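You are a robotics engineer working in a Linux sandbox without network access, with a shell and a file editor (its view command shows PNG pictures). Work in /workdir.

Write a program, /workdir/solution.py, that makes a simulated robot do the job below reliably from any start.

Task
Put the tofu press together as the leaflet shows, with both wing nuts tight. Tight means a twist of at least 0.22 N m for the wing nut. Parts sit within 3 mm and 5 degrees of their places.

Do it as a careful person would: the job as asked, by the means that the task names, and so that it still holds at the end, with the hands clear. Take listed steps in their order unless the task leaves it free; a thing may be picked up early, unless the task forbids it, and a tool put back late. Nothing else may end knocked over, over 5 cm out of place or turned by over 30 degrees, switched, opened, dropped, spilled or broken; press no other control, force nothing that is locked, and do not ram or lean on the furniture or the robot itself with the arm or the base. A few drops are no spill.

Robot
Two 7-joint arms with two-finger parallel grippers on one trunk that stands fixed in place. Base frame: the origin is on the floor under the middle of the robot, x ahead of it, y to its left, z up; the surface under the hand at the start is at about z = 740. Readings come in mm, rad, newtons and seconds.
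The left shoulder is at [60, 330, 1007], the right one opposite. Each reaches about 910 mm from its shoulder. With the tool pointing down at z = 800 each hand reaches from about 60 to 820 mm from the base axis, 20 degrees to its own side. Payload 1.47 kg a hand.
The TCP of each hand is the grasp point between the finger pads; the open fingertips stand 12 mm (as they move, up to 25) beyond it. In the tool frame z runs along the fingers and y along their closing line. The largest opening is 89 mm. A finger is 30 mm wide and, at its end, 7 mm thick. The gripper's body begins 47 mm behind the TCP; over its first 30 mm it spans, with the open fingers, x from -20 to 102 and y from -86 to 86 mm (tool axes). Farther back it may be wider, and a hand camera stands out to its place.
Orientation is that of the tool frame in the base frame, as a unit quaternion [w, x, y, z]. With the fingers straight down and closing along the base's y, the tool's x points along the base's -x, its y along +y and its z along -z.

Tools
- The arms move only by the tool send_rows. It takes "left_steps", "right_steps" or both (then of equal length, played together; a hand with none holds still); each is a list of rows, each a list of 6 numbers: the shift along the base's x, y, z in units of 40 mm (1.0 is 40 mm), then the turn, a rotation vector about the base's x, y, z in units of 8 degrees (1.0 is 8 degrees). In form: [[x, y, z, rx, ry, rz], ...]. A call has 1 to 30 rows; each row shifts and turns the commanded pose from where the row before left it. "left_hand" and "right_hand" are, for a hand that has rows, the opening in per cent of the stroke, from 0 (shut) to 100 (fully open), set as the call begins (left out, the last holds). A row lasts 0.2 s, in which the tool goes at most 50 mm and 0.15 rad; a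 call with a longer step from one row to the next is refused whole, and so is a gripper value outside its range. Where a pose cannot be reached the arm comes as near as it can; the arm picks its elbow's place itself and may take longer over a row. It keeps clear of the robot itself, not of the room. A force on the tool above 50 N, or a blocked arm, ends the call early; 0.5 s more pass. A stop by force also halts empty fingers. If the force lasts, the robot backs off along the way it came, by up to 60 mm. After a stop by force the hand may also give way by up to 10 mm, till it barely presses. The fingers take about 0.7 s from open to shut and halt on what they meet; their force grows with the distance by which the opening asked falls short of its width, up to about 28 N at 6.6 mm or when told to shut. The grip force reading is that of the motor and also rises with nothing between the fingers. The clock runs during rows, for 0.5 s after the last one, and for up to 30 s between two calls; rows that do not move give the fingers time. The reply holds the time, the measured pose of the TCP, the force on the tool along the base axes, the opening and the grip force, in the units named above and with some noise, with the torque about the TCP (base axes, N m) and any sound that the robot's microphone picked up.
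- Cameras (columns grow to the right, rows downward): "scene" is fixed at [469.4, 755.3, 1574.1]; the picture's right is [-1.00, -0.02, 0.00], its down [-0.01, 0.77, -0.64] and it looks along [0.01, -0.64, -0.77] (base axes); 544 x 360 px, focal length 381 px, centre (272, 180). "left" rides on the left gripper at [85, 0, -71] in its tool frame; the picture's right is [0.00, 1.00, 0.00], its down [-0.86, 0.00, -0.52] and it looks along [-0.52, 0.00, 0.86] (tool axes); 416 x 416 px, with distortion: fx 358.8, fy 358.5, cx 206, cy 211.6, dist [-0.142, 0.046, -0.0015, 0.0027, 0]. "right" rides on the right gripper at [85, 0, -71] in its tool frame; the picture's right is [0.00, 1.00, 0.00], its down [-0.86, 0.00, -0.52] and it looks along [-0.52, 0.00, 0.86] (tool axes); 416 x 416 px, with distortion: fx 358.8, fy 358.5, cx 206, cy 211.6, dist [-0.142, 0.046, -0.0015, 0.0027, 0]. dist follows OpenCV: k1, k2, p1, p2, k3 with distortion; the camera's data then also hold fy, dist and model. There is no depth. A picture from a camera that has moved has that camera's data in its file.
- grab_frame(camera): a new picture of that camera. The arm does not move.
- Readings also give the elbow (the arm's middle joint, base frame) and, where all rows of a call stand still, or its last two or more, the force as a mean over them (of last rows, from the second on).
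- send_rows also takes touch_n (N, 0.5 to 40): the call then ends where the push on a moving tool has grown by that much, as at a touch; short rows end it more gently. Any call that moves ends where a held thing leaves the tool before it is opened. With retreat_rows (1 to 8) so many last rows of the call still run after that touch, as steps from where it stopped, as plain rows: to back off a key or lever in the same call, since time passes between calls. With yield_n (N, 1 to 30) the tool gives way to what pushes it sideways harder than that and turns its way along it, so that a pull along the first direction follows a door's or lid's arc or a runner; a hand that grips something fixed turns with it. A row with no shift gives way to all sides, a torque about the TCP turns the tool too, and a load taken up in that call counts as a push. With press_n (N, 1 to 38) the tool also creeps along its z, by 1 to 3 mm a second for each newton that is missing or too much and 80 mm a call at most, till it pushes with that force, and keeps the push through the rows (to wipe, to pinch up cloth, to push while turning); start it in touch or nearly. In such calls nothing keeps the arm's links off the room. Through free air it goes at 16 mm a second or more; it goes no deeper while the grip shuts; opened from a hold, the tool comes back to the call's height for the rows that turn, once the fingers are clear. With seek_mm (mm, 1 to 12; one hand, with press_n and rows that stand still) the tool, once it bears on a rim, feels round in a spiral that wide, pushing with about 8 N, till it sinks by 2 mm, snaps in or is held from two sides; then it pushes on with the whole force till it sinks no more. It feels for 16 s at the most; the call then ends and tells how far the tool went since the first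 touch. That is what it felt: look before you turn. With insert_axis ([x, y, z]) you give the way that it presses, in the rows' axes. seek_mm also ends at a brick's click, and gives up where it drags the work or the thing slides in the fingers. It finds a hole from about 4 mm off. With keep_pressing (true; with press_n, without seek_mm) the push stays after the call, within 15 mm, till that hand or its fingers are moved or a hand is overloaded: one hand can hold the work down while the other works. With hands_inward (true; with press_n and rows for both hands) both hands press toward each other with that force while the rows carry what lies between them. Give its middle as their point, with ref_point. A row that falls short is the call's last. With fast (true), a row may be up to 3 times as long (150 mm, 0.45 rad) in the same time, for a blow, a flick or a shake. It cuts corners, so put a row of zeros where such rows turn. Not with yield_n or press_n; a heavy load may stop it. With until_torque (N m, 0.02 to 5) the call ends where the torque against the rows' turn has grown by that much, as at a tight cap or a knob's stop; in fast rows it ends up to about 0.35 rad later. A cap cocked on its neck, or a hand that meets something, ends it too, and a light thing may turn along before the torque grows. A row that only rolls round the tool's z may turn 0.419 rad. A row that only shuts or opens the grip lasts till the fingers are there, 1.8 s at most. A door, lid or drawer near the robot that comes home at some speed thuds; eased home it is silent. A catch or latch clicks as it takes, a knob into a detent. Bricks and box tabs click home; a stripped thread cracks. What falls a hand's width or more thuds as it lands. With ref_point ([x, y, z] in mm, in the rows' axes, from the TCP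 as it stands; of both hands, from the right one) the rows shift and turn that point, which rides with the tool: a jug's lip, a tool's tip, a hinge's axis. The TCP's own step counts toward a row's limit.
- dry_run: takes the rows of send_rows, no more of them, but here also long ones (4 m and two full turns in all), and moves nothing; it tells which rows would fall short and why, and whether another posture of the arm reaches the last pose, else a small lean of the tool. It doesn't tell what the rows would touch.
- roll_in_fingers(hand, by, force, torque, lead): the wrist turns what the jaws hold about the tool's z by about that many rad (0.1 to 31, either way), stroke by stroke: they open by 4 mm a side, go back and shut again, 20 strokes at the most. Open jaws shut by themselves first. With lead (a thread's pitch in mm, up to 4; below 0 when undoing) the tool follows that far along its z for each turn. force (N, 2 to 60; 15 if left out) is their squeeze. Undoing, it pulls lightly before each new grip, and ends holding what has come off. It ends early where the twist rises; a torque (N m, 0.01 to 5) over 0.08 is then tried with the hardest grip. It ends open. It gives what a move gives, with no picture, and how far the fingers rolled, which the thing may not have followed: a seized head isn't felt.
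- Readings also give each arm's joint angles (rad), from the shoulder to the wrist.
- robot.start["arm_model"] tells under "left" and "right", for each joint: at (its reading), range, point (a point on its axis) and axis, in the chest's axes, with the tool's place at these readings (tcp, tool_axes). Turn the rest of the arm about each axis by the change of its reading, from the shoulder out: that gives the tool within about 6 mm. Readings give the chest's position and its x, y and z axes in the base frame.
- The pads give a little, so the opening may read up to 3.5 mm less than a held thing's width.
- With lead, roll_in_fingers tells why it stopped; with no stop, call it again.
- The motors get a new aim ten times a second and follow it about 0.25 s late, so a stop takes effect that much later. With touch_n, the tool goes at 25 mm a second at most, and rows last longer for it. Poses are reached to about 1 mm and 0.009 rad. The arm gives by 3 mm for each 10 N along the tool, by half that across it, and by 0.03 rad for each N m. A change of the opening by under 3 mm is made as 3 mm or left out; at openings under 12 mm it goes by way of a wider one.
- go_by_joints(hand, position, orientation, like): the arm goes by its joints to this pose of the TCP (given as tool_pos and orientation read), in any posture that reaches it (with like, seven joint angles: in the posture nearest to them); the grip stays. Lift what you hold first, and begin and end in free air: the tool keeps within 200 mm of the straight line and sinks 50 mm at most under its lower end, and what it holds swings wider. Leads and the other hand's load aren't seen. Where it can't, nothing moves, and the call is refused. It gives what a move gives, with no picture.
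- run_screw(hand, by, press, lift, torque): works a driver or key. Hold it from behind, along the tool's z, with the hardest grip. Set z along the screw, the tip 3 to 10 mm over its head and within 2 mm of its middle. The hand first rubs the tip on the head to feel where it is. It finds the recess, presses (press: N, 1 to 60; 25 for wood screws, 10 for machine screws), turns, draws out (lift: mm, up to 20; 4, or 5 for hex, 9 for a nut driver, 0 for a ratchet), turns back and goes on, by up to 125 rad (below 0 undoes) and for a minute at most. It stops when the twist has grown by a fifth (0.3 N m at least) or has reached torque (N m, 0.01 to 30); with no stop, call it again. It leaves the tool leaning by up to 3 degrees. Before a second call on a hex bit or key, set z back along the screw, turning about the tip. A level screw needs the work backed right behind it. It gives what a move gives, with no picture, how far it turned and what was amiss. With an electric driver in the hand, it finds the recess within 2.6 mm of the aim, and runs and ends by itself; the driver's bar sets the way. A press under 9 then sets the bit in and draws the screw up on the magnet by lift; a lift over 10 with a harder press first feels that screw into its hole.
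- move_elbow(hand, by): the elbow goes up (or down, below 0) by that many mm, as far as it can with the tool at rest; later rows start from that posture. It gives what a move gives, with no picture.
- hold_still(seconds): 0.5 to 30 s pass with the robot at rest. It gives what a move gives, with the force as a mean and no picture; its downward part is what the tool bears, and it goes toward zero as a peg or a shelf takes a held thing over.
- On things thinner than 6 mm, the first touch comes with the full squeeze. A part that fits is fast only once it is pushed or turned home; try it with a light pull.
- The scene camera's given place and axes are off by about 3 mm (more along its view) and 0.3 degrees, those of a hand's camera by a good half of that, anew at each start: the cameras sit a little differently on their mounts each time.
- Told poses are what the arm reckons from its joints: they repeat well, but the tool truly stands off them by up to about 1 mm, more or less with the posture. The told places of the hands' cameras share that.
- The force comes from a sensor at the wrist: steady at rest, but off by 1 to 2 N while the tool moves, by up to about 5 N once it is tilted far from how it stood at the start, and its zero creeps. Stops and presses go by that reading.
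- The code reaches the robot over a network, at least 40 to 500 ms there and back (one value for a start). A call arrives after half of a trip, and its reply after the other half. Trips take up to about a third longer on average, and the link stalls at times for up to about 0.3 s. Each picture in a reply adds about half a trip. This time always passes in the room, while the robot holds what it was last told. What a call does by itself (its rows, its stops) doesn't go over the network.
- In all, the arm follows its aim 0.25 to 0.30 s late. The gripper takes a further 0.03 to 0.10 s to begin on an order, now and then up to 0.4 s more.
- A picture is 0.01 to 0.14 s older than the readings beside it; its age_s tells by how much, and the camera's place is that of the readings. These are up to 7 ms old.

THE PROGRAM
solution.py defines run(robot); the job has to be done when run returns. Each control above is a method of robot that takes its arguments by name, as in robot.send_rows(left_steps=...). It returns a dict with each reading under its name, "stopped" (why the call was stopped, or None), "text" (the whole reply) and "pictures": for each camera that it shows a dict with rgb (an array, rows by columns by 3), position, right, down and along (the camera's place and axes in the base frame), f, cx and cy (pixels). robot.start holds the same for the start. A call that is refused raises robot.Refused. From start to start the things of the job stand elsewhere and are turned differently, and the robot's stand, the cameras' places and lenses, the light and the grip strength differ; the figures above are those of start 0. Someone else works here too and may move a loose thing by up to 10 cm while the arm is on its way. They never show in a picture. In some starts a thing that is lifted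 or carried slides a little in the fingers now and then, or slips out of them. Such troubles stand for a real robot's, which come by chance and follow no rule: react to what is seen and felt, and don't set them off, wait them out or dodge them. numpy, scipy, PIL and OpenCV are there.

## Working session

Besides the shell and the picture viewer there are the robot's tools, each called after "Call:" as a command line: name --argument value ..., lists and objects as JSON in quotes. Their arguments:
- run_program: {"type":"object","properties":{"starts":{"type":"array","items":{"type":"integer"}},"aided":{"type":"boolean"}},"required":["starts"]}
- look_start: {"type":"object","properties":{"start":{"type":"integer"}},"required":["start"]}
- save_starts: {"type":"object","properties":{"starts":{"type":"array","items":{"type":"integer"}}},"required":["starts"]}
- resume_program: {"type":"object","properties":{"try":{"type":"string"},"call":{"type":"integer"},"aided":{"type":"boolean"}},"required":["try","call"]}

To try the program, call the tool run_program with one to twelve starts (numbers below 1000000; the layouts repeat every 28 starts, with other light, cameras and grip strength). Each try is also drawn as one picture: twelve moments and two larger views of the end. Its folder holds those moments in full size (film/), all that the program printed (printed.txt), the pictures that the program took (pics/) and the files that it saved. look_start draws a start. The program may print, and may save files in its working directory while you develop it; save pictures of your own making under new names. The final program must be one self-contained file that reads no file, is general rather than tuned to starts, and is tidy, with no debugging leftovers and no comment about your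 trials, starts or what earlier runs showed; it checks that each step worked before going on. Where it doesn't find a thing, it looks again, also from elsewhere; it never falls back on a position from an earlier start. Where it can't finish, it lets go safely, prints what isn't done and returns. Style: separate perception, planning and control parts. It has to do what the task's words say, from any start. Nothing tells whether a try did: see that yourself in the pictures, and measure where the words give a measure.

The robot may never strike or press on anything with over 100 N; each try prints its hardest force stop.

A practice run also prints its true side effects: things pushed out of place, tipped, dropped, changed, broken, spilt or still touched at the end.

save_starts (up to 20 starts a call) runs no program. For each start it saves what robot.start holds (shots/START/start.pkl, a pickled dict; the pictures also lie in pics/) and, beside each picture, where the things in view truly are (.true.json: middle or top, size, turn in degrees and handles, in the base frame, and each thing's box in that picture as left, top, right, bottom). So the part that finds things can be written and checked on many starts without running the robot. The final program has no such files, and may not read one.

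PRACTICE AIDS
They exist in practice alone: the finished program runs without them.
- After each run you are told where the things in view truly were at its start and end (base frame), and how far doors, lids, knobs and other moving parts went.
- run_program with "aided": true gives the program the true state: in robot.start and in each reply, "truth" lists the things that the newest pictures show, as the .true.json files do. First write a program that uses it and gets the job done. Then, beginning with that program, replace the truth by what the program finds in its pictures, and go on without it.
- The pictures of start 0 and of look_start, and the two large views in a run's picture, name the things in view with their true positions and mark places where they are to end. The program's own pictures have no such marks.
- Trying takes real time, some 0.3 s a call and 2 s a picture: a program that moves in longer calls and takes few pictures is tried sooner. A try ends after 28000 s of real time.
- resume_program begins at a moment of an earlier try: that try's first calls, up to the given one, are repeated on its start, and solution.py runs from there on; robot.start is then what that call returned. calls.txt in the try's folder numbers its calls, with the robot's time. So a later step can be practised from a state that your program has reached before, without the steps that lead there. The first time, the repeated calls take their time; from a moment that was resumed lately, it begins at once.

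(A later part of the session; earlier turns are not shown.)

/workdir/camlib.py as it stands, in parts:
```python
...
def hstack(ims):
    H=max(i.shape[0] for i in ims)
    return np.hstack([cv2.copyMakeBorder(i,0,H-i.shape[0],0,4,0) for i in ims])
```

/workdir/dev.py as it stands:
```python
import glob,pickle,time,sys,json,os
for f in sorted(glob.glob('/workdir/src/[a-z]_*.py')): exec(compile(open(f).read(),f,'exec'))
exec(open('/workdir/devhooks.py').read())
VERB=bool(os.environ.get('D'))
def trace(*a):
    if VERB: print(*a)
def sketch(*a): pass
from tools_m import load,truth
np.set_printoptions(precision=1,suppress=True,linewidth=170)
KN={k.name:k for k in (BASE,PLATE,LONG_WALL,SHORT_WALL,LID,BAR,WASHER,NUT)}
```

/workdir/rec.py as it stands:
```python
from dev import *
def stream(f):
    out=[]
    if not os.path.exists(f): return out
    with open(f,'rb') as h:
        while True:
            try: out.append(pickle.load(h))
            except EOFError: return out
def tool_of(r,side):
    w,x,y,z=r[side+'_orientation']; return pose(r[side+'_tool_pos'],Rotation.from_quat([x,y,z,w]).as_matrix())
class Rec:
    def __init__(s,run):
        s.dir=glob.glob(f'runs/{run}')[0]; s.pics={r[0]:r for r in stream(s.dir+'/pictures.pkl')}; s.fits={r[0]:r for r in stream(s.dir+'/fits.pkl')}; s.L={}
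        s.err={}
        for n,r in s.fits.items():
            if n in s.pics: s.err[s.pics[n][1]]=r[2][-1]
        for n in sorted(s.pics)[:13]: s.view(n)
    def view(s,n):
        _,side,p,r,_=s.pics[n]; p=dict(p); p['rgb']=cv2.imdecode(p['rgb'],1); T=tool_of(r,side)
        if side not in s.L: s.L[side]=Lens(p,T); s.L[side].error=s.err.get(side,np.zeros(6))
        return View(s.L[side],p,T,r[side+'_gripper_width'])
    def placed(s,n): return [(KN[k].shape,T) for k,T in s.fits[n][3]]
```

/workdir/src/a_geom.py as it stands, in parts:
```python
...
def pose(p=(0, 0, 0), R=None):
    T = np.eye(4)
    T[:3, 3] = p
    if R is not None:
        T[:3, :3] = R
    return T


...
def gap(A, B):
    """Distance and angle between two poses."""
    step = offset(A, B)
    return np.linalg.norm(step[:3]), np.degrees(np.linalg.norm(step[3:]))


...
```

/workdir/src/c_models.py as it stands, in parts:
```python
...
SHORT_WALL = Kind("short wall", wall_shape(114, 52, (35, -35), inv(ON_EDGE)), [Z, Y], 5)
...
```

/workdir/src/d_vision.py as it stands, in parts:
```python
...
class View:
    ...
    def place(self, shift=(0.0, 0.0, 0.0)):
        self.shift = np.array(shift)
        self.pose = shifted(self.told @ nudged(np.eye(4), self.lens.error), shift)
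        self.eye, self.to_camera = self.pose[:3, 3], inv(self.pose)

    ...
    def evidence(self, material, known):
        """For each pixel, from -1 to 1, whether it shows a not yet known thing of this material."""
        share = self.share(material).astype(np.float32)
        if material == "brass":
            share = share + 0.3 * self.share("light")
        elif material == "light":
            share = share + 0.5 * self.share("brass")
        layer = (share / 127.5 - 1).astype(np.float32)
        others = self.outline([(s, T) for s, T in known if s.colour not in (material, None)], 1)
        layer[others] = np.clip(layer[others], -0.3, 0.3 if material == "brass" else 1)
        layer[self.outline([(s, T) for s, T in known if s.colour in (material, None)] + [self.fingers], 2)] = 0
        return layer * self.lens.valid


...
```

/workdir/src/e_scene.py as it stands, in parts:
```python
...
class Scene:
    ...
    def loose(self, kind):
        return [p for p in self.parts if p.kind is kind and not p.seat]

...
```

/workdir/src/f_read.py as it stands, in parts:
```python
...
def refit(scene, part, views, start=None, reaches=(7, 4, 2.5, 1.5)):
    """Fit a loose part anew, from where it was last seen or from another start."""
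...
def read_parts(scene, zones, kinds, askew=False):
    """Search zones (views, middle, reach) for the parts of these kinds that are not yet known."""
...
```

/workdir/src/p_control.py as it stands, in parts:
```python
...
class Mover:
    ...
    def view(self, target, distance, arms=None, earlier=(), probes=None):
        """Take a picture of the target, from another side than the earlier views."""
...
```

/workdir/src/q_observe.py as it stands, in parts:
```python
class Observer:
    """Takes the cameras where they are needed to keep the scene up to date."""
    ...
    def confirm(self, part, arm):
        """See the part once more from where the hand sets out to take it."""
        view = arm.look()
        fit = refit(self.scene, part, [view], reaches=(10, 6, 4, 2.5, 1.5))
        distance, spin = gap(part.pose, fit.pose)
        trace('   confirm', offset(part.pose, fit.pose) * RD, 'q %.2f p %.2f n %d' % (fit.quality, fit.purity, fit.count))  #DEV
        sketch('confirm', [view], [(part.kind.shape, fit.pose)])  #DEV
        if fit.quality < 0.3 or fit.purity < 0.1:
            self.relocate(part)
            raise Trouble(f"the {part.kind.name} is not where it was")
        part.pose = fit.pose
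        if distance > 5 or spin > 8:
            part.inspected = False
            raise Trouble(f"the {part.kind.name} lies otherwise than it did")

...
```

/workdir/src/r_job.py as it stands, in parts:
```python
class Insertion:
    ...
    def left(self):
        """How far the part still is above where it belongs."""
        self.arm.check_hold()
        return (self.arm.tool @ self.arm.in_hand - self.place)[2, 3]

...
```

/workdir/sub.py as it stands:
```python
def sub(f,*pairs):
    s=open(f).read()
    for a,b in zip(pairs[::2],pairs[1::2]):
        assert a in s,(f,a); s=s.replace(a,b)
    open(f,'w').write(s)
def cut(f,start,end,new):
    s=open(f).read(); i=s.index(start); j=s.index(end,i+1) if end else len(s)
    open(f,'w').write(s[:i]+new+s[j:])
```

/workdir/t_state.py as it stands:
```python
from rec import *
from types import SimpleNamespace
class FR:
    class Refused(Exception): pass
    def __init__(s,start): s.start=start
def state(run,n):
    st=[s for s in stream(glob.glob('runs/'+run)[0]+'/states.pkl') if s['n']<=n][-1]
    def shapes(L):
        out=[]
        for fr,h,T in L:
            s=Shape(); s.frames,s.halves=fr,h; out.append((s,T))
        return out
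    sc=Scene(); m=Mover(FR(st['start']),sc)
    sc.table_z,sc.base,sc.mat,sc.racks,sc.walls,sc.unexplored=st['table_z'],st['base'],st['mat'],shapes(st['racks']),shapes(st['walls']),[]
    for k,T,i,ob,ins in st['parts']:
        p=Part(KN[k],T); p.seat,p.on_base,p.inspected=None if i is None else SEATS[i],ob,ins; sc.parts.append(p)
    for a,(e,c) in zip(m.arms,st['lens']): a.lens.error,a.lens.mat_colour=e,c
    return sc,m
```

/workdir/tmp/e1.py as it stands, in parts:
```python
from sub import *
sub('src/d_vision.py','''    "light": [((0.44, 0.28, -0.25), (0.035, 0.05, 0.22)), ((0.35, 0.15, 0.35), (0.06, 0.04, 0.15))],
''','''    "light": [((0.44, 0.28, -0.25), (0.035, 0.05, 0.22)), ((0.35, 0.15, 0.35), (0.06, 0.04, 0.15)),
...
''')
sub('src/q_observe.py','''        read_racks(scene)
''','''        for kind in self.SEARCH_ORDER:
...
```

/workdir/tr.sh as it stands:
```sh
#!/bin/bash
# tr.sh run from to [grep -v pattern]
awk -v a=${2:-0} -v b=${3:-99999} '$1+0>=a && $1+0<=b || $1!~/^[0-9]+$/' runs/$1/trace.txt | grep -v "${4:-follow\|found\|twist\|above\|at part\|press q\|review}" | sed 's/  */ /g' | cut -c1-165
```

```bash
cd /workdir && ./tr.sh 024_start117 0 9999 "found\|above\|review\|twist\|push\|confirm\|at part" | head -220
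```

```text
1 strayed left [1.5 -0.6 -0.9 2.2 -0.5 1.4 -2.4] [0.3 -0.4 0.0 2.2 -0.0 1.3 -2.8]
4 base ([597.7 147.3 778.7] 0.89 0.75 1027)
34 bases [600.5 151.6 775.1] [600.5 149.0 775.3] ([1.3 0.2 4.7 0.0 0.0 -0.0] [0.8 2.1 0.5 0.1 0.3 0.2])
40 strayed left [-1.1 0.4 2.1 2.2 -0.6 1.3 -1.2] [0.9 -0.2 -0.0 2.2 -0.2 1.1 -1.5]
41 still strayed left [-1.4 0.3 2.3 2.2 -0.4 1.2 -1.3]
50 drain plate SEAT left cost 6.2 [555.1 443.6 765.6] tilt 0.89 lean 0.89 0.05 w 58 skew 0 firm True to [600.5 150.3 779.2] 0.05
56 gripped 58.1 58 (-1.1 -0.30 1.6)
64 press q 0.87 [-0.1 1.2 0.2 -0.0 -0.0 -0.0]
64 held q 0.69 236 [-0.5 -0.6 0.5 0.1 0.1 -0.1] 2
67 press q 0.84 [0.1 0.2 -0.1 0.0 -0.0 0.0]
67 held q 0.69 248 [-0.3 0.1 0.0 -0.1 0.1 0.1] 2
73 left 0.44 [-0.7 0.2 -0.4 0.0 -0.4 -0.2]
77 press q 0.87 [-0.1 -1.4 -0.5 -0.0 -0.0 -0.0]
77 seated? q 0.76 310 [-0.2 -0.6 -0.0 -0.1 0.0 -0.0]
77 long wall SEAT left cost 2.2 [646.2 445.8 787.3] tilt 0.26 lean 0.26 0.04 w 10 skew 0 firm True to [565.5 150.1 800.9] 0.04
86 gripped 9.9 10 (-0.60 0.20 0.10)
94 press q 0.84 [0.1 -0.4 -0.3 -0.0 -0.0 -0.0]
94 held q 0.78 295 [1.3 -0.6 1.1 -0.2 -0.5 -0.1] 2
97 press q 0.78 [-0.2 0.1 0.5 -0.0 0.0 -0.0]
97 held q 0.81 360 [-0.1 0.1 -0.6 0.2 0.2 0.0] 2
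115 press q 0.77 [0.1 0.3 -0.2 0.0 0.0 0.0]
115 seated? q 0.81 429 [0.2 0.0 0.2 0.0 -0.0 -0.2]
115 long wall SEAT left cost 5.1 [725.4 444.2 787.6] tilt 0.20 lean 0.20 0.05 w 10 skew 0 firm True to [635.6 149.7 801.1] 0.05
123 gripped 9.9 10 (-0.60 -0.30 0.60)
131 press q 0.79 [-0.2 -0.4 0.3 -0.1 -0.0 -0.0]
131 held q 0.82 294 [1.0 -0.2 0.8 0.0 0.1 -0.0] 2
134 press q 0.75 [0.3 0.4 -0.2 0.0 -0.0 0.1]
134 held q 0.80 287 [-0.0 -0.5 -0.2 -0.1 0.1 -0.0] 2
151 press q 0.73 [-0.3 0.3 -0.3 -0.0 0.0 -0.0]
151 seated? q 0.85 371 [-0.1 0.0 0.2 -0.1 -0.0 -0.0]
151 short wall SEAT left cost 3.6 [575.6 -95.8 779.3] tilt 0.13 lean 0.13 0.06 w 10 skew 0 firm True to [600.4 149.8 809.0] 0.06
159 gripped 9.9 10 (-0.20 -0.20 0.70)
166 press q 0.68 [-0.0 -0.1 0.3 -0.0 0.1 -0.0]
166 held q 0.68 272 [-0.2 0.2 0.0 0.3 0.2 0.2] 2
169 press q 0.65 [0.2 0.1 0.2 0.0 -0.0 0.0]
169 held q 0.66 234 [-0.2 0.2 -0.4 -0.2 -0.1 -0.0] 2
175 left -0.11 [-0.1 -0.2 0.1 -0.0 0.1 -0.1]
179 press q 0.69 [-0.1 -0.2 -0.1 0.0 0.0 0.0]
179 seated? q 0.81 264 [0.1 -0.2 -0.1 -0.1 -0.1 0.2]
179 short wall SEAT right cost 17.5 [650.4 -95.9 779.8] tilt 0.45 lean 30.0 30.0 w 10 skew 0 firm True to [600.5 71.6 809.4] 0.06
183 strayed right [-0.7 0.9 1.1 1.7 -0.4 0.8 -1.2] [0.1 0.6 0.0 1.6 0.6 0.9 -1.8]
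191 guess short wall [651.0 -94.0 779.0] q 0.76 p 0.39 n 527
191 TROUBLE the short wall is not where it was
193 short wall SEAT right cost 18.6 [726.0 -93.5 779.2] tilt 0.27 lean 30.0 30.0 w 10 skew 0 firm True to [600.5 71.6 809.4] 0.06
203 guess short wall [726.0 -94.0 779.0] q 0.87 p 0.79 n 577
203 TROUBLE the short wall is not where it was
205 short wall SEAT left cost 18.7 [650.9 -93.7 779.2] tilt 0.09 lean 30.0 30.0 w 10 skew 0 firm True to [600.5 71.6 809.4] 0.06
216 guess short wall [651.0 -94.0 779.0] q 0.79 p 0.66 n 509
216 TROUBLE the short wall is not where it was
218 short wall SEAT right cost 20.7 [651.1 -94.4 779.0] tilt 0.25 lean 30.1 30.0 w 10 skew 0 firm True to [600.5 71.6 809.4] 0.06
226 gripped 9.9 10 (0.40 0.00 -0.50)
233 press q 0.73 [0.2 2.0 0.0 0.1 -0.1 0.1]
233 held q 0.67 273 [0.7 0.3 -0.2 0.0 0.1 0.1] 2
236 press q 0.69 [0.1 -0.3 -0.1 -0.0 0.0 0.0]
236 held q 0.64 231 [-0.4 -0.1 -0.0 -0.1 -0.2 -0.2] 2
242 left 0.07 [0.2 -0.7 -0.1 -0.2 0.0 -0.3]
246 press q 0.72 [-0.1 0.5 0.1 0.0 -0.0 0.0]
246 seated? q 0.76 259 [0.5 -0.1 -0.2 0.0 -0.0 0.2]
246 short wall SEAT right cost 27.9 [726.4 -95.1 779.0] tilt 0.36 lean 30.1 30.0 w 10 skew 0 firm True to [600.6 229.7 809.4] 0.04
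254 gripped 9.9 10 (0.30 -0.10 -0.30)
261 press q 0.67 [0.3 -0.4 -0.1 -0.1 0.0 -0.1]
261 held q 0.67 250 [0.2 0.3 0.1 0.0 -0.1 -0.0] 2
264 press q 0.67 [-0.0 -0.0 -0.3 0.0 0.0 0.0]
264 held q 0.74 194 [-0.1 0.1 -0.2 -0.1 0.2 -0.0] 2
270 left 0.27 [-0.2 -0.3 -0.3 -0.0 0.0 -0.3]
274 press q 0.66 [-0.3 -0.2 0.1 0.0 0.0 -0.0]
274 seated? q 0.85 270 [0.3 -0.5 0.1 0.0 0.1 0.3]
274 pressing lid SEAT right cost 8.1 [582.8 -258.5 790.2] tilt 0.04 lean 15.0 15.0 w 20 skew 0 firm True to [600.8 112.2 820.0] 0.02
281 gripped 20.1 20 (0.30 0.00 -0.20)
287 press q 0.74 [-0.6 0.6 0.0 0.0 -0.0 0.1]
287 held q 0.62 328 [0.9 0.5 -0.5 -0.5 -0.7 -0.0] 2
291 press q 0.75 [0.2 -0.1 -0.1 -0.0 0.0 -0.0]
291 held q 0.63 326 [-0.3 0.3 0.2 -0.0 0.1 0.1] 2
294 left 0.85 [-0.5 -0.1 -0.8 -0.2 0.2 -0.0]
298 press q 0.76 [-0.1 -0.1 0.0 -0.0 -0.0 0.0]
298 seated? q 0.60 194 [-0.3 -0.5 0.1 0.0 0.6 0.2]
298 pressing lid SEAT left cost 9.7 [476.1 -246.1 790.3] tilt 0.26 lean 14.8 15.0 w 20 skew 0 firm True to [600.3 190.5 820.0] 0.01
305 gripped 20.1 20 (-0.10 -0.20 0.70)
311 press q 0.69 [-0.0 -1.6 0.4 -0.0 0.0 -0.1]
311 held q 0.62 332 [0.8 -0.5 -0.1 0.3 -0.2 -0.1] 2
314 press q 0.70 [0.1 -0.2 0.2 -0.0 0.0 0.0]
314 held q 0.62 324 [-0.1 -0.0 -0.3 -0.1 0.2 -0.0] 2
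320 left 0.59 [-0.5 0.5 -0.6 -0.1 -0.1 0.1]
324 press q 0.72 [0.1 -0.1 -0.2 -0.0 -0.0 0.0]
324 seated? q 0.61 196 [-0.4 -0.7 -0.0 0.1 -0.1 -0.2]
324 press bar SEAT left cost 6.4 [725.5 149.7 762.1] tilt 0.30 lean 0.30 0.05 w 30 skew 0 firm True to [600.5 149.6 866.3] 0.05
331 gripped 30.0 30 (-0.10 -0.30 0.80)
336 press q 0.75 [-0.1 -0.0 0.2 -0.0 -0.0 -0.1]
336 held q 0.83 272 [-0.2 -0.0 -0.5 -0.5 0.1 0.2] 2
339 press q 0.75 [-0.3 0.1 0.1 -0.0 0.0 0.0]
339 held q 0.79 267 [-0.3 -0.1 0.2 -0.3 -0.1 0.1] 2
345 left -0.10 [-0.2 0.4 0.1 -0.0 -0.1 0.2]
349 press q 0.71 [0.4 0.2 -0.2 0.0 -0.0 -0.0]
349 seated? q 0.81 370 [0.1 -0.5 -0.2 -0.3 0.0 -0.2]
357 inspect nylon washer [463.4 -12.5 757.1] ((0 0.78 0.70) (0 0.78 0.71) (22 0.43 0.67) (22 0.42 0.67))
364 inspect nylon washer [414.2 195.5 743.3] ((0 0.77 0.68) (0 0.76 0.68) (0 0.77 0.68) (20 0.42 0.69))
364 nylon washer SEAT left cost 11.4 [414.2 195.5 743.3] tilt 0.01 lean 0.01 0.07 w 24.5 skew 0 firm True to [600.6 274.8 879.2] 0.07
371 gripped 23.9 24.5 (-0.20 -0.30 0.60)
378 press q 0.70 [0.2 -0.3 0.3 0.0 0.0 0.1]
378 held q 0.46 80 [0.2 0.1 -0.2 0.0 0.3 0.0] 2
378 slid q 0.50 80 [0.1 0.4 -0.0 -0.0 -0.7 -0.1]
381 press q 0.69 [0.2 0.0 -0.0 -0.0 -0.0 0.0]
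381 held q 0.54 80 [0.3 0.2 -0.0 0.0 -0.5 0.0] 2
386 left 1.3 [0.7 -0.2 -1.3 0.1 0.0 0.2]
390 press q 0.71 [-0.1 0.2 -0.0 0.0 0.0 -0.0]
390 seated? q 0.75 119 [-0.3 0.6 0.0 -0.4 -0.2 0.0]
390 nylon washer SEAT left cost 12.9 [463.4 -12.5 757.1] tilt 0.04 lean 0.04 0.06 w 24.5 skew 0 firm True to [600.9 24.7 879.6] 0.06
398 gripped 23.2 24.5 (-0.10 0.00 0.90)
404 press q 0.69 [0.0 -0.1 -0.4 -0.0 0.0 -0.2]
404 held q 0.33 61 [0.0 0.1 0.2 0.0 -0.1 0.0] 2
404 slid q 0.35 63 [-0.8 0.2 0.4 0.0 -5.8 0.1]
407 press q 0.65 [-0.1 0.1 0.2 0.0 -0.0 0.0]
407 held q 0.34 64 [-0.0 0.0 -0.2 0.0 0.1 0.0] 2
407 slid q 0.36 64 [0.3 0.0 -0.6 0.0 2.7 -0.3]
413 left 1.3 [0.1 -0.5 -1.3 -0.1 -0.3 -0.3]
417 press q 0.68 [-0.1 -0.0 -0.2 -0.0 0.0 -0.0]
417 seated? q 0.65 120 [0.3 -0.6 0.2 0.1 0.1 0.0]
425 inspect wing nut [505.6 -148.8 764.2] ((0 0.75 0.70) (0 0.75 0.70) (0 0.75 0.70) (0 0.75 0.70))
433 inspect wing nut [444.3 91.7 761.2] ((94 0.62 0.60) (90 0.73 0.64) (90 0.73 0.63) (88 0.56 0.61))
433 wing nut SEAT left cost 7.6 [505.6 -148.8 764.2] tilt 0.07 lean 0.07 0.08 w 15.5 skew 0 firm True to [600.9 274.7 894.2] 0.08
442 gripped 16.0 15.5 (0.10 0.10 0.70)
449 press q 0.70 [0.1 -0.3 0.5 0.0 -0.1 0.1]
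449 held q 0.62 268 [-0.9 0.1 -0.7 -0.0 -0.6 0.8] 2
452 press q 0.69 [-0.3 0.2 0.1 -0.0 0.0 0.0]
452 held q 0.65 253 [-0.3 -0.2 -0.5 -0.0 0.4 0.2] 2
454 left 7.6 [0.2 -0.1 -7.6 -0.0 -0.1 -0.3]
456 turned 6.7 (-2.4 -0.90 3.2) 0.03
458 pulled True 6.7 (-1.1 -1.0 -0.10)
461 press q 0.66 [0.2 -0.2 -0.9 0.1 0.2 -0.1]
461 seated? q 0.66 159 [-0.2 0.4 6.8 -0.3 0.0 -25.1]
463 press q 0.67 [-0.0 0.0 0.1 -0.1 -0.1 -0.1]
463 seated? q 0.62 195 [-0.0 0.3 6.7 0.4 -0.1 -25.2]
470 stroke 174.3 False 0 False (-2.5 1.5 0.90) 0.03 15.2
474 stroke 179.6 False 0 False (-0.90 2.8 0.60) 0.03 15.2
478 stroke 179.6 False 0 False (0.70 3.1 0.50) 0.03 15.2
482 stroke 180 False 0 False (0.00 3.3 0.60) 0.03 15.2
486 stroke 179.9 False 0 False (0.60 2.7 0.70) 0.02 15.2
490 stroke 180.0 False 0 False (1.8 2.5 1.1) 0.03 15.2
494 stroke 180 False 0 False (1.8 3.8 0.90) 0.04 15.2
498 stroke 180 False 0 False (0.50 3.0 0.70) 0.03 15.2
502 stroke 174.7 False 0 False (1.3 2.5 0.80) 0.03 15.2
504 wing nut DOWN left cost 70.1 [444.3 91.7 761.2] tilt 90.2 lean 1.6 60.2 w 41 skew 0 firm True to [525.8 -61.3 766.4] 30.0
518 gripped 41.0 41 (0.00 -0.10 2.2)
532 guess wing nut [524.0 -64.0 766.0] q 0.28 p 0.06 n 570
539 inspect wing nut [521.8 -66.9 764.2] ((0 0.77 0.65) (0 0.77 0.65) (0 0.77 0.65) (15 0.47 0.53))
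539 wing nut SEAT right cost 8.7 [521.8 -66.9 764.2] tilt 0.11 lean 0.11 0.10 w 15.5 skew 0 firm True to [600.4 24.5 894.2] 0.10
544 gripped 16.0 15.5 (0.30 -0.60 0.20)
550 press q 0.73 [0.7 2.7 0.3 0.0 0.0 -0.1]
550 held q 0.58 271 [-0.2 0.5 -0.7 -0.0 0.4 0.4] 2
553 press q 0.70 [0.1 0.1 -0.1 0.0 -0.1 -0.0]
553 held q 0.64 262 [-0.0 0.2 0.2 0.0 1.2 -0.5] 2
558 left 7.1 [0.3 0.3 -7.1 0.1 -0.3 -0.1]
560 turned 6.4 (-1.8 -3.5 4.0) 0.04
562 pulled True 6.4 (0.40 -1.6 0.00)
565 press q 0.73 [-0.2 0.0 -0.2 0.0 0.1 0.1]
565 seated? q 0.68 164 [-0.4 0.2 6.7 -0.1 0.1 21.7]
568 press q 0.66 [0.7 -2.2 0.9 0.0 0.0 -0.1]
568 seated? q 0.57 196 [-0.4 0.4 6.7 -0.3 -0.1 21.5]
577 stroke 74.5 False 0 False (-0.80 -0.10 0.70) -0.01 15.6
581 stroke 173.8 False 0 False (-0.80 -0.50 0.70) -0.04 15.2
585 stroke 179.6 False 0 False (0.80 1.6 0.50) 0.02 15.2
589 stroke 180 False 0 False (1.9 1.1 0.70) -0.02 15.2
593 stroke 180 False 0 False (0.40 -0.90 0.80) -0.03 15.2
597 stroke 179.8 False 0 False (1.8 1.1 1.0) 0.01 15.2
601 stroke 180 False 0 False (1.1 -0.50 0.70) -0.01 15.2
605 stroke 180.0 False 0 False (1.5 1.4 0.50) -0.03 15.2
609 stroke 179.8 False 0 False (-0.20 0.10 -0.10) -0.03 15.2
613 stroke 78.6 False 0 False (-0.30 -0.60 1.0) -0.03 15.2
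617 press q 0.61 [0.2 -0.7 -0.5 -0.0 0.0 0.3]
617 seated? q 0.59 190 [-0.2 0.2 0.9 0.2 -0.0 66.9]
626 stroke 117.5 False 0 False (-3.8 0.30 2.0) 0.04 15.2
630 stroke 62.5 False 0 False (0.00 -0.60 0.90) 0.00 15.2
634 press q 0.69 [-0.0 -0.6 -0.1 0.0 -0.0 0.2]
634 seated? q 0.40 196 [-0.2 0.3 0.9 0.8 -0.1 -9.9]
644 stroke 180 False 0 False (-0.20 2.3 1.0) 0.03 15.2
648 press q 0.59 [0.8 0.5 -0.0 -0.0 0.0 -0.3]
648 seated? q 0.58 190 [-0.1 0.3 0.3 -0.1 -0.1 78.2]
657 stroke 127.3 False 0 False (-3.5 0.50 1.8) 0.04 15.2
661 stroke 52.7 False 0 False (-0.60 -0.90 1.0) -0.02 15.2
665 press q 0.66 [-0.0 -0.5 0.2 0.0 -0.0 0.3]
665 seated? q 0.57 189 [-0.2 0.6 0.1 0.3 0.1 1.8]
671 stroke 180 False 0 False (0.00 2.3 0.90) 0.05 15.2
675 press q 0.63 [0.5 0.6 -0.4 -0.0 0.1 -0.3]
675 seated? q 0.51 190 [-0.1 0.2 -0.4 0.7 0.1 -89.7]
679 STOP stopped in row 14 (left hand): the torque grew by the amount asked; the commanded pose is now the measured one
689 stroke 58.4 True 20 True (-1.4 0.40 2.1) 0.36 15.2
693 press q 0.68 [-0.0 -0.6 0.2 -0.0 -0.1 0.0]
693 seated? q 0.57 189 [-0.5 0.6 -0.7 -0.2 0.1 14.2]
698 STOP stopped in row 5 (left hand): the torque grew by the amount asked; the commanded pose is now the measured one
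713 stroke 13.3 True 30 False (-2.6 0.40 1.2) 0.28 15.6
716 STOP stopped in row 3 (left hand): the torque grew by the amount asked; the commanded pose is now the measured one
719 stroke 10.3 True 6 True (-0.10 -0.70 0.70) 0.34 15.6
723 press q 0.59 [0.3 0.5 -0.2 -0.0 0.0 -0.2]
723 seated? q 0.42 195 [-0.8 0.1 -0.9 1.1 -0.6 19.1]
732 STOP stopped in row 4 (left hand): the torque grew by the amount asked; the commanded pose is now the measured one
734 stroke 9.2 True 4 True (0.10 -2.0 0.90) 0.49 15.6
744 press q 0.64 [-0.6 -0.3 0.2 0.1 0.0 -0.0]
744 end press bar 0.76 818 [-0.4 -0.8 -0.2 0.0 -0.1 -0.0]
744 end drain plate 0.27 25 [-0.8 -0.0 4.0 0.0 -2.8 -0.2]
744 end long wall 0.82 554 [0.1 -0.3 -0.0 -0.6 -0.1 -0.0]
744 end long wall 0.74 561 [0.5 0.1 -0.1 0.0 -0.1 0.0]
744 end pressing lid 0.44 102 [-0.2 -0.9 0.3 0.4 -0.1 -0.3]
744 end pressing lid 0.43 140 [0.2 -0.7 0.3 0.2 0.2 0.1]
744 end short wall 0.80 388 [0.1 -0.4 -0.1 -0.2 -0.0 0.0]
744 end nylon washer 0.58 172 [0.3 -0.4 -0.1 -0.1 -0.0 -0.0]
744 end nylon washer 0.68 173 [-0.3 -0.5 0.1 0.3 -0.0 -0.0]
744 end wing nut 0.61 702 [0.2 0.3 -0.2 -0.1 -0.5 -33.2]
744 end short wall 0.81 416 [0.2 -0.4 -0.1 -0.1 0.1 0.1]
744 end short wall 0.72 431 [0.6 -0.4 -0.3 -0.2 -0.2 0.3]
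744 end wing nut 0.66 723 [-0.1 0.3 -0.2 0.3 0.0 19.4]
```

View /workdir/runs/024_start117/film.png

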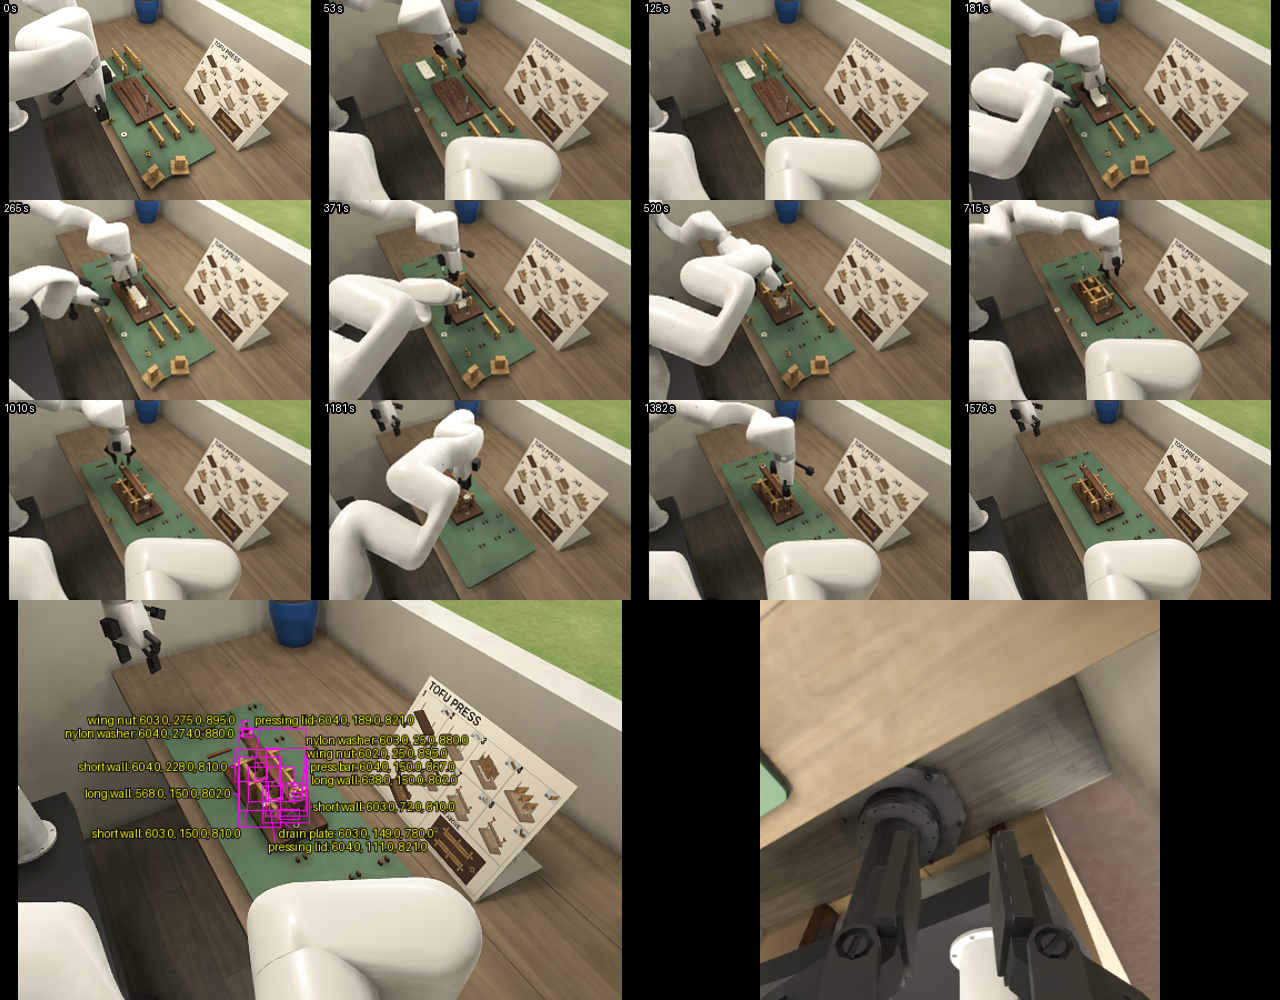

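```bash
cd /workdir && ls runs/024_start117/*confirm* | tr '\n' ' '; grep -n "confirm" runs/024_start117/trace.txt | cut -c1-120; python - <<'EOF'
import cv2,numpy as np,glob
ims=[]
for n in (184,196,209,221):
    f=sorted(glob.glob('runs/024_start117/k*_confirm.jpg'),key=lambda f:abs(int(f.split('/k')[1][:4])-n))[0]; print(f)
    ims.append(cv2.resize(cv2.imread(f),None,fx=.55,fy=.55))
cv2.imwrite('tmp/m.png',np.hstack(ims))
ims=[]
for r in ('002_start1','004_start17','005_start0','006_start1','007_start1','023_start7'):
    im=cv2.imread(f'runs/{r}/film.png'); ims.append(im[600:1000,20:620])
cv2.imwrite('tmp/m2.png',np.vstack([np.hstack(ims[:3]),np.hstack(ims[3:])]))
EOF
```

```text
runs/024_start117/k0053_confirm.jpg runs/024_start117/k0083_confirm.jpg runs/024_start117/k0120_confirm.jpg runs/024_start117/k0156_confirm.jpg runs/024_start117/k0183_confirm.jpg runs/024_start117/k0196_confirm.jpg runs/024_start117/k0209_confirm.jpg runs/024_start117/k0222_confirm.jpg runs/024_start117/k0251_confirm.jpg runs/024_start117/k0278_confirm.jpg runs/024_start117/k0302_confirm.jpg runs/024_start117/k0328_confirm.jpg runs/024_start117/k0368_confirm.jpg runs/024_start117/k0395_confirm.jpg runs/024_start117/k0439_confirm.jpg runs/024_start117/k0507_confirm.jpg runs/024_start117/k0541_confirm.jpg 33:53    confirm [0.5 0.6 -0.6 -0.2 1.1 -0.1] q 0.89 p 0.95 n 122
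44:83    confirm [-0.9 -1.6 -0.1 -0.2 0.2 -0.0] q 0.83 p 0.83 n 158
63:120    confirm [-0.2 -0.1 -0.3 -0.1 0.2 -0.0] q 0.85 p 0.75 n 154
81:156    confirm [-0.2 -0.1 -0.1 0.1 0.2 0.1] q 0.87 p 0.90 n 119
92:183    confirm [0.3 2.4 -0.6 0.0 0.4 0.2] q 0.64 p -0.44 n 82
100:196    confirm [-0.2 -0.1 -0.0 -0.0 0.3 -0.0] q 0.76 p -0.22 n 82
105:209    confirm [-0.3 -2.3 0.0 -0.0 0.1 -0.2] q 0.68 p -0.07 n 82
113:222    confirm [-0.2 1.6 0.2 -0.0 0.2 -0.0] q 0.78 p 0.66 n 116
124:251    confirm [-0.6 2.4 0.2 -0.0 0.4 -0.0] q 0.81 p 0.68 n 119
135:278    confirm [-0.3 0.0 -0.0 -0.0 0.2 0.3] q 0.72 p 0.92 n 183
146:302    confirm [0.0 0.1 -0.2 0.2 0.1 0.0] q 0.64 p 0.95 n 183
157:328    confirm [-0.3 -0.2 0.0 -0.3 0.2 -0.0] q 0.88 p 0.86 n 132
170:368    confirm [0.2 -1.8 -0.1 -0.0 0.0 -1.7] q 0.66 p 0.67 n 65
182:395    confirm [0.3 -2.3 0.0 0.0 0.0 -0.4] q 0.72 p 0.67 n 66
197:439    confirm [0.2 -2.1 -0.0 -0.0 -0.1 -0.0] q 0.69 p 0.66 n 164
221:507    confirm [0.1 -1.9 -0.8 -0.3 -0.2 0.0] q 0.65 p 0.55 n 203
228:541    confirm [0.0 -0.2 -0.0 -0.1 -0.0 0.0] q 0.76 p 0.62 n 159
runs/024_start117/k0183_confirm.jpg
runs/024_start117/k0196_confirm.jpg
runs/024_start117/k0209_confirm.jpg
runs/024_start117/k0222_confirm.jpg[ WARN:0@0.107] global loadsave.cpp:275 findDecoder imread_('runs/002_start1/film.png'): can't open/read file: check file path/integrity
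Traceback (most recent call last):
  File "<stdin>", line 9, in <module>
TypeError: 'NoneType' object is not subscriptable
```

View /workdir/tmp/m.png

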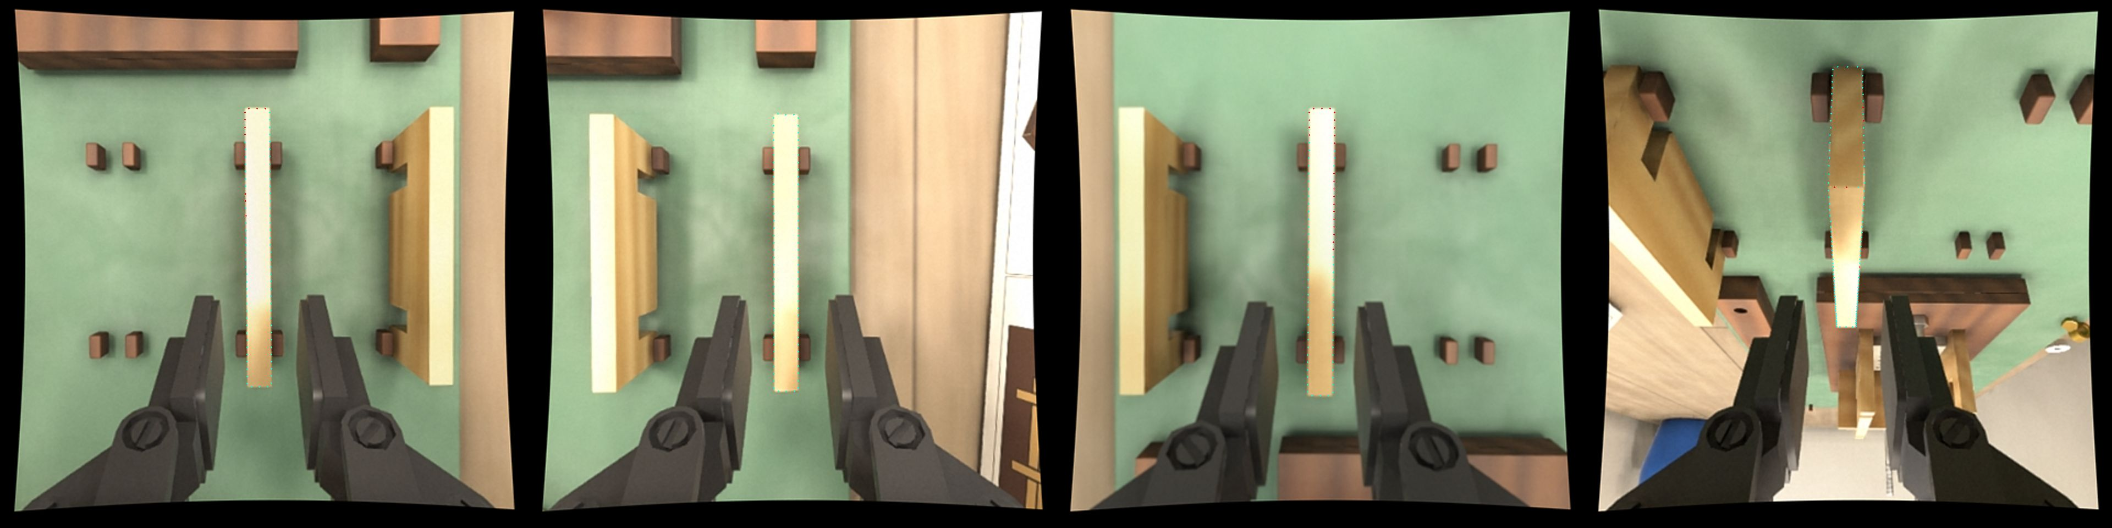

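View /workdir/tmp/m2.png

```text
The path /workdir/tmp/m2.png does not exist. Please provide a valid path.
```

```bash
cd /workdir && ls runs/*/film.png | tr '\n' ' '; python - <<'EOF'
import cv2,numpy as np,glob
ims=[]
for r in ('004_start17','005_start0','006_start1','007_start1','011_start12','023_start7'):
    im=cv2.imread(f'runs/{r}/film.png')
    ims.append(im[600:1000,20:620] if im is not None else np.zeros((400,600,3),np.uint8))
cv2.imwrite('tmp/m2.png',np.vstack([np.hstack(ims[:3]),np.hstack(ims[3:])]))
EOF
head -c 1500 runs/024_start117/calls.txt; ls runs/024_start117/film
```

```text
runs/004_start17/film.png runs/005_start0/film.png runs/006_start1/film.png runs/007_start1/film.png runs/008_start0/film.png runs/008_start2/film.png runs/009_start32/film.png runs/009_start35/film.png runs/009_start38/film.png runs/009_start44/film.png runs/009_start48/film.png runs/009_start49/film.png runs/009_start52/film.png runs/009_start55/film.png runs/010_start12/film.png runs/011_start12/film.png runs/012_start1/film.png runs/012_start3/film.png runs/013_start1/film.png runs/014_start3/film.png runs/015_start3/film.png runs/016_start3/film.png runs/017_start18/film.png runs/017_start22/film.png runs/018_start18/film.png runs/019_start18/film.png runs/020_start18/film.png runs/021_start7/film.png runs/022_start7/film.png runs/023_start7/film.png runs/024_start117/film.png 1 6.2 s send_rows
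2 7.9 s move_elbow
3 10.3 s send_rows
4 10.3 s grab_frame
5 17.3 s send_rows
6 21.5 s send_rows
7 21.5 s grab_frame
8 28.3 s send_rows
9 29.3 s send_rows
10 29.3 s grab_frame
11 32.9 s send_rows
12 32.9 s grab_frame
13 35.8 s send_rows
14 35.9 s grab_frame
15 39.0 s send_rows
16 39.1 s grab_frame
17 45.8 s send_rows
18 46.8 s send_rows
19 46.8 s grab_frame
20 49.5 s send_rows
21 52.6 s send_rows
22 52.6 s grab_frame
23 55.8 s send_rows
24 55.9 s grab_frame
25 62.6 s send_rows
26 63.6 s send_rows
27 63.6 s grab_frame
28 66.3 s send_rows
29 66.3 s grab_frame
30 73.2 s send_rows
31 74.6 s send_rows
32 74.7 s grab_frame
33 78.2 s send_rows
34 78.3 s grab_frame
35 110.4 s send_rows
36 110.5 s grab_frame
37 114.6 s send_rows
38 114.7 s grab_frame
39 117.3 s send_rows
40 117.3 s grab_frame
41 119.9 s move_elbow
42 125.1 s send_rows
43 126.3 s move_elbow
44 129.9 s go_by_joints
45 135.6 s send_rows
46 135.6 s grab_frame
47 139.2 s send_rows
48 139.2 s grab_frame
49 143.8 s send_rows
50 143.9 s grab_frame
51 149.9 s send_rows
52 152.1 s send_rows
53 152.2 s grab_frame
54 154.1 s send_rows
55 156.9 s send_rows
56 158.3 s send_rows
57 160.3 s send_rows
58 167.2 s send_rows
59 168.0 s send_rows
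60 169.8 s send_rows
61 176.2 s send_rows
62 178.6 s send_rows
63 178.7 s grab_frame
64 178.8 s grab_frame
65 181.4 s send_rows
66 181.5 s grab_frame
67 181.6 s grab_frame
68 183.0 s send_rows
69 184.0 s send_rows
70 185.0 s send_rows
71 186.0 s send_rows
72 187.0 s send_rows
73 00_0s.png
01_53s.png
02_125s.png
03_181s.png
04_265s.png
05_371s.png
06_520s.png
07_715s.png
08_1010s.png
09_1181s.png
10_1382s.png
11_1576s.png
```

View /workdir/tmp/m2.png

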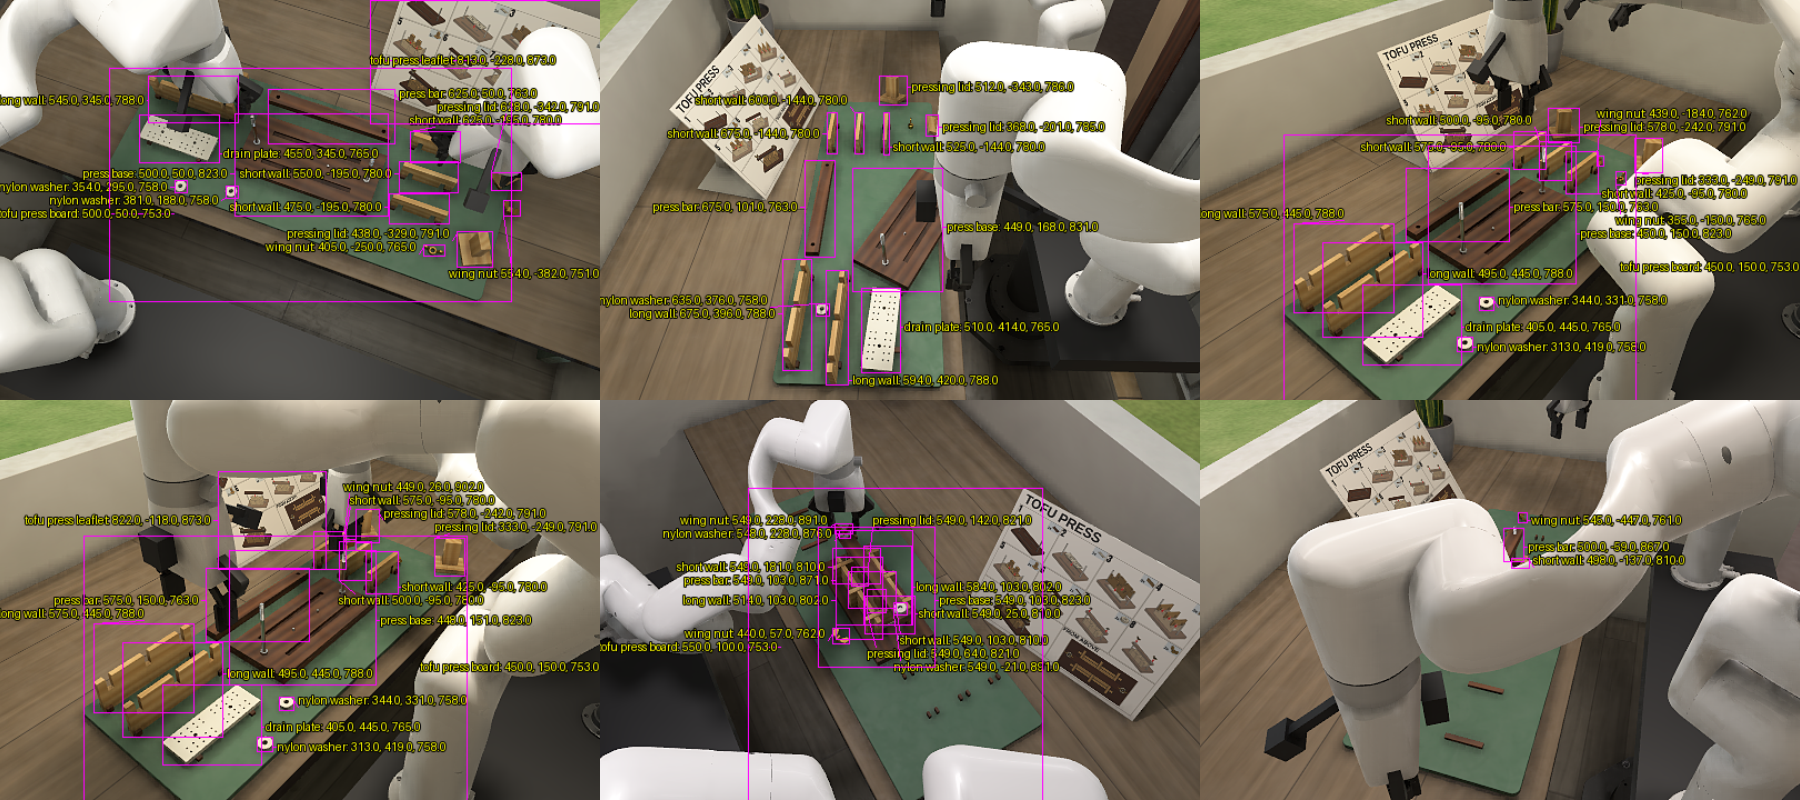

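```bash
cd /workdir && grep "found\|review" runs/024_start117/trace.txt | head -24 | cut -c1-110; cat > tmp/e2.py <<'EOF'
from sub import *
sub('src/d_vision.py','''        layer = (share / 127.5 - 1).astype(np.float32)
''','''        layer = (share / 127.5 - 1).astype(np.float32)
        burnt_out = self.image[..., :2].min(2) > 228
        layer[burnt_out] = np.maximum(layer[burnt_out], 0.3 if material == "light" else 0)
''')
sub('src/q_observe.py','''        if fit.quality < 0.3 or fit.purity < 0.1:
''','''        if fit.quality < (0.3 if fit.purity > 0.1 else 0.6):
''')
EOF
PYTHONPATH=$PYTHONPATH:/workdir python tmp/e2.py
cat > tmp/s8.py <<'EOF'
from t_state import *
run='024_start117'
R=Rec(run); sc,m=state(run,180)
for n in (183,196,209):
    v=R.view(n); T=R.placed(n)[0][1]
    p=min(sc.loose(SHORT_WALL),key=lambda p:gap(p.pose,T)[0])
    f=refit(sc,p,[v]); print(n,f.quality,f.purity, v.image[200,240], v.image[150,240])
sc,m=state(run,50)
ns=[n for n in sorted(R.pics) if n<=34]
V={n:R.view(n) for n in ns}
for a in m.arms: R.L[a.side].error=a.lens.error
for v in V.values(): v.place()
right=[V[n] for n in ns if R.pics[n][1]=='right']; left=[V[n] for n in ns if R.pics[n][1]=='left']
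c=sc.base[:3,3]; sc.parts=[]; sc.racks=[]
import dev; dev.DEBUG=True
read_parts(sc,[(right[-3:],c-300*Y,260),(left[-3:],c+300*Y,260),(right[-6:-3]+left[-6:-3],c,260)],Observer.SEARCH_ORDER)
print(len(sc.parts),[(p.kind.name,p.pose[:3,3].round()) for p in sc.parts])
cv2.imwrite('tmp/m.png',np.vstack([np.hstack([v.image[...,::-1].astype(np.uint8) for v in z]) for z in (right[-3:],left[-3:])]))
EOF
PYTHONPATH=$PYTHONPATH:/workdir python tmp/s8.py
```

```text
34    found press bar [725.0 149.0 763.0] q 0.86 p 0.76 n 1451
34    found drain plate [555.0 444.0 765.0] q 0.81 p 0.99 n 578
34    found long wall [646.0 444.0 788.0] q 0.78 p 0.83 n 1012
34    found long wall [726.0 444.0 788.0] q 0.64 p 0.68 n 1059
34    found pressing lid [477.0 -244.0 790.0] q 0.80 p 0.89 n 590
34    found pressing lid [583.0 -258.0 790.0] q 0.80 p 0.87 n 590
34    found short wall [576.0 -93.0 779.0] q 0.87 p 0.79 n 537
34    found short wall [726.0 -93.0 779.0] q 0.77 p 0.49 n 601
34    found nylon washer [463.0 -13.0 757.0] q 0.78 p 0.78 n 197
34    found nylon washer [414.0 194.0 743.0] q 0.70 p 0.69 n 250
34    found wing nut [506.0 -149.0 764.0] q 0.81 p 0.70 n 583
34    found wing nut [442.0 90.0 761.0] q 0.69 p 0.79 n 1175
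40    review press bar [725.0 149.0 762.0] q 0.83 p 0.80 n 281
40    review drain plate [555.0 444.0 766.0] q 0.88 p 0.98 n 271
40    review long wall [646.0 444.0 788.0] q 0.66 p 0.80 n 494
40    review long wall [725.0 444.0 788.0] q 0.54 p 0.69 n 279
40    review nylon washer [464.0 -13.0 757.0] q 0.66 p 0.86 n 197
40    review nylon washer [415.0 194.0 743.0] q 0.70 p 0.77 n 198
40    review wing nut [442.0 91.0 761.0] q 0.68 p 0.38 n 596
50    review pressing lid [477.0 -243.0 790.0] q 0.71 p 0.85 n 425
50    review short wall [576.0 -93.0 779.0] q 0.81 p 0.75 n 592
50    review short wall [726.0 -93.0 779.0] q 0.50 p 0.59 n 280
50    review nylon washer [463.0 -15.0 757.0] q 0.72 p 0.83 n 199
50    review wing nut [506.0 -148.0 764.0] q 0.69 p 0.48 n 588
183 0.644150032699881 0.711150819111301 [247.  244.  214.1] [250.3 245.4 213. ]
196 0.7635979565602753 0.7837244284757414 [255.  255.  223.2] [255.  255.  217.1]
209 0.6827740634618543 0.7836600746401241 [248.8 251.9 223.4] [255.  255.  240.7]
13 [('press bar', array([726., 151., 762.])), ('drain plate', array([555., 444., 765.])), ('long wall', array([646., 444., 787.])), ('long wall', array([726., 444., 787.])), ('pressing lid', array([ 583., -258.,  790.])), ('pressing lid', array([ 477., -243.,  790.])), ('short wall', array([576., -93., 779.])), ('short wall', array([726., -93., 779.])), ('short wall', array([651., -93., 779.])), ('nylon washer', array([464., -12., 757.])), ('nylon washer', array([415., 194., 744.])), ('wing nut', array([ 506., -148.,  764.])), ('wing nut', array([442.,  91., 761.]))]
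```

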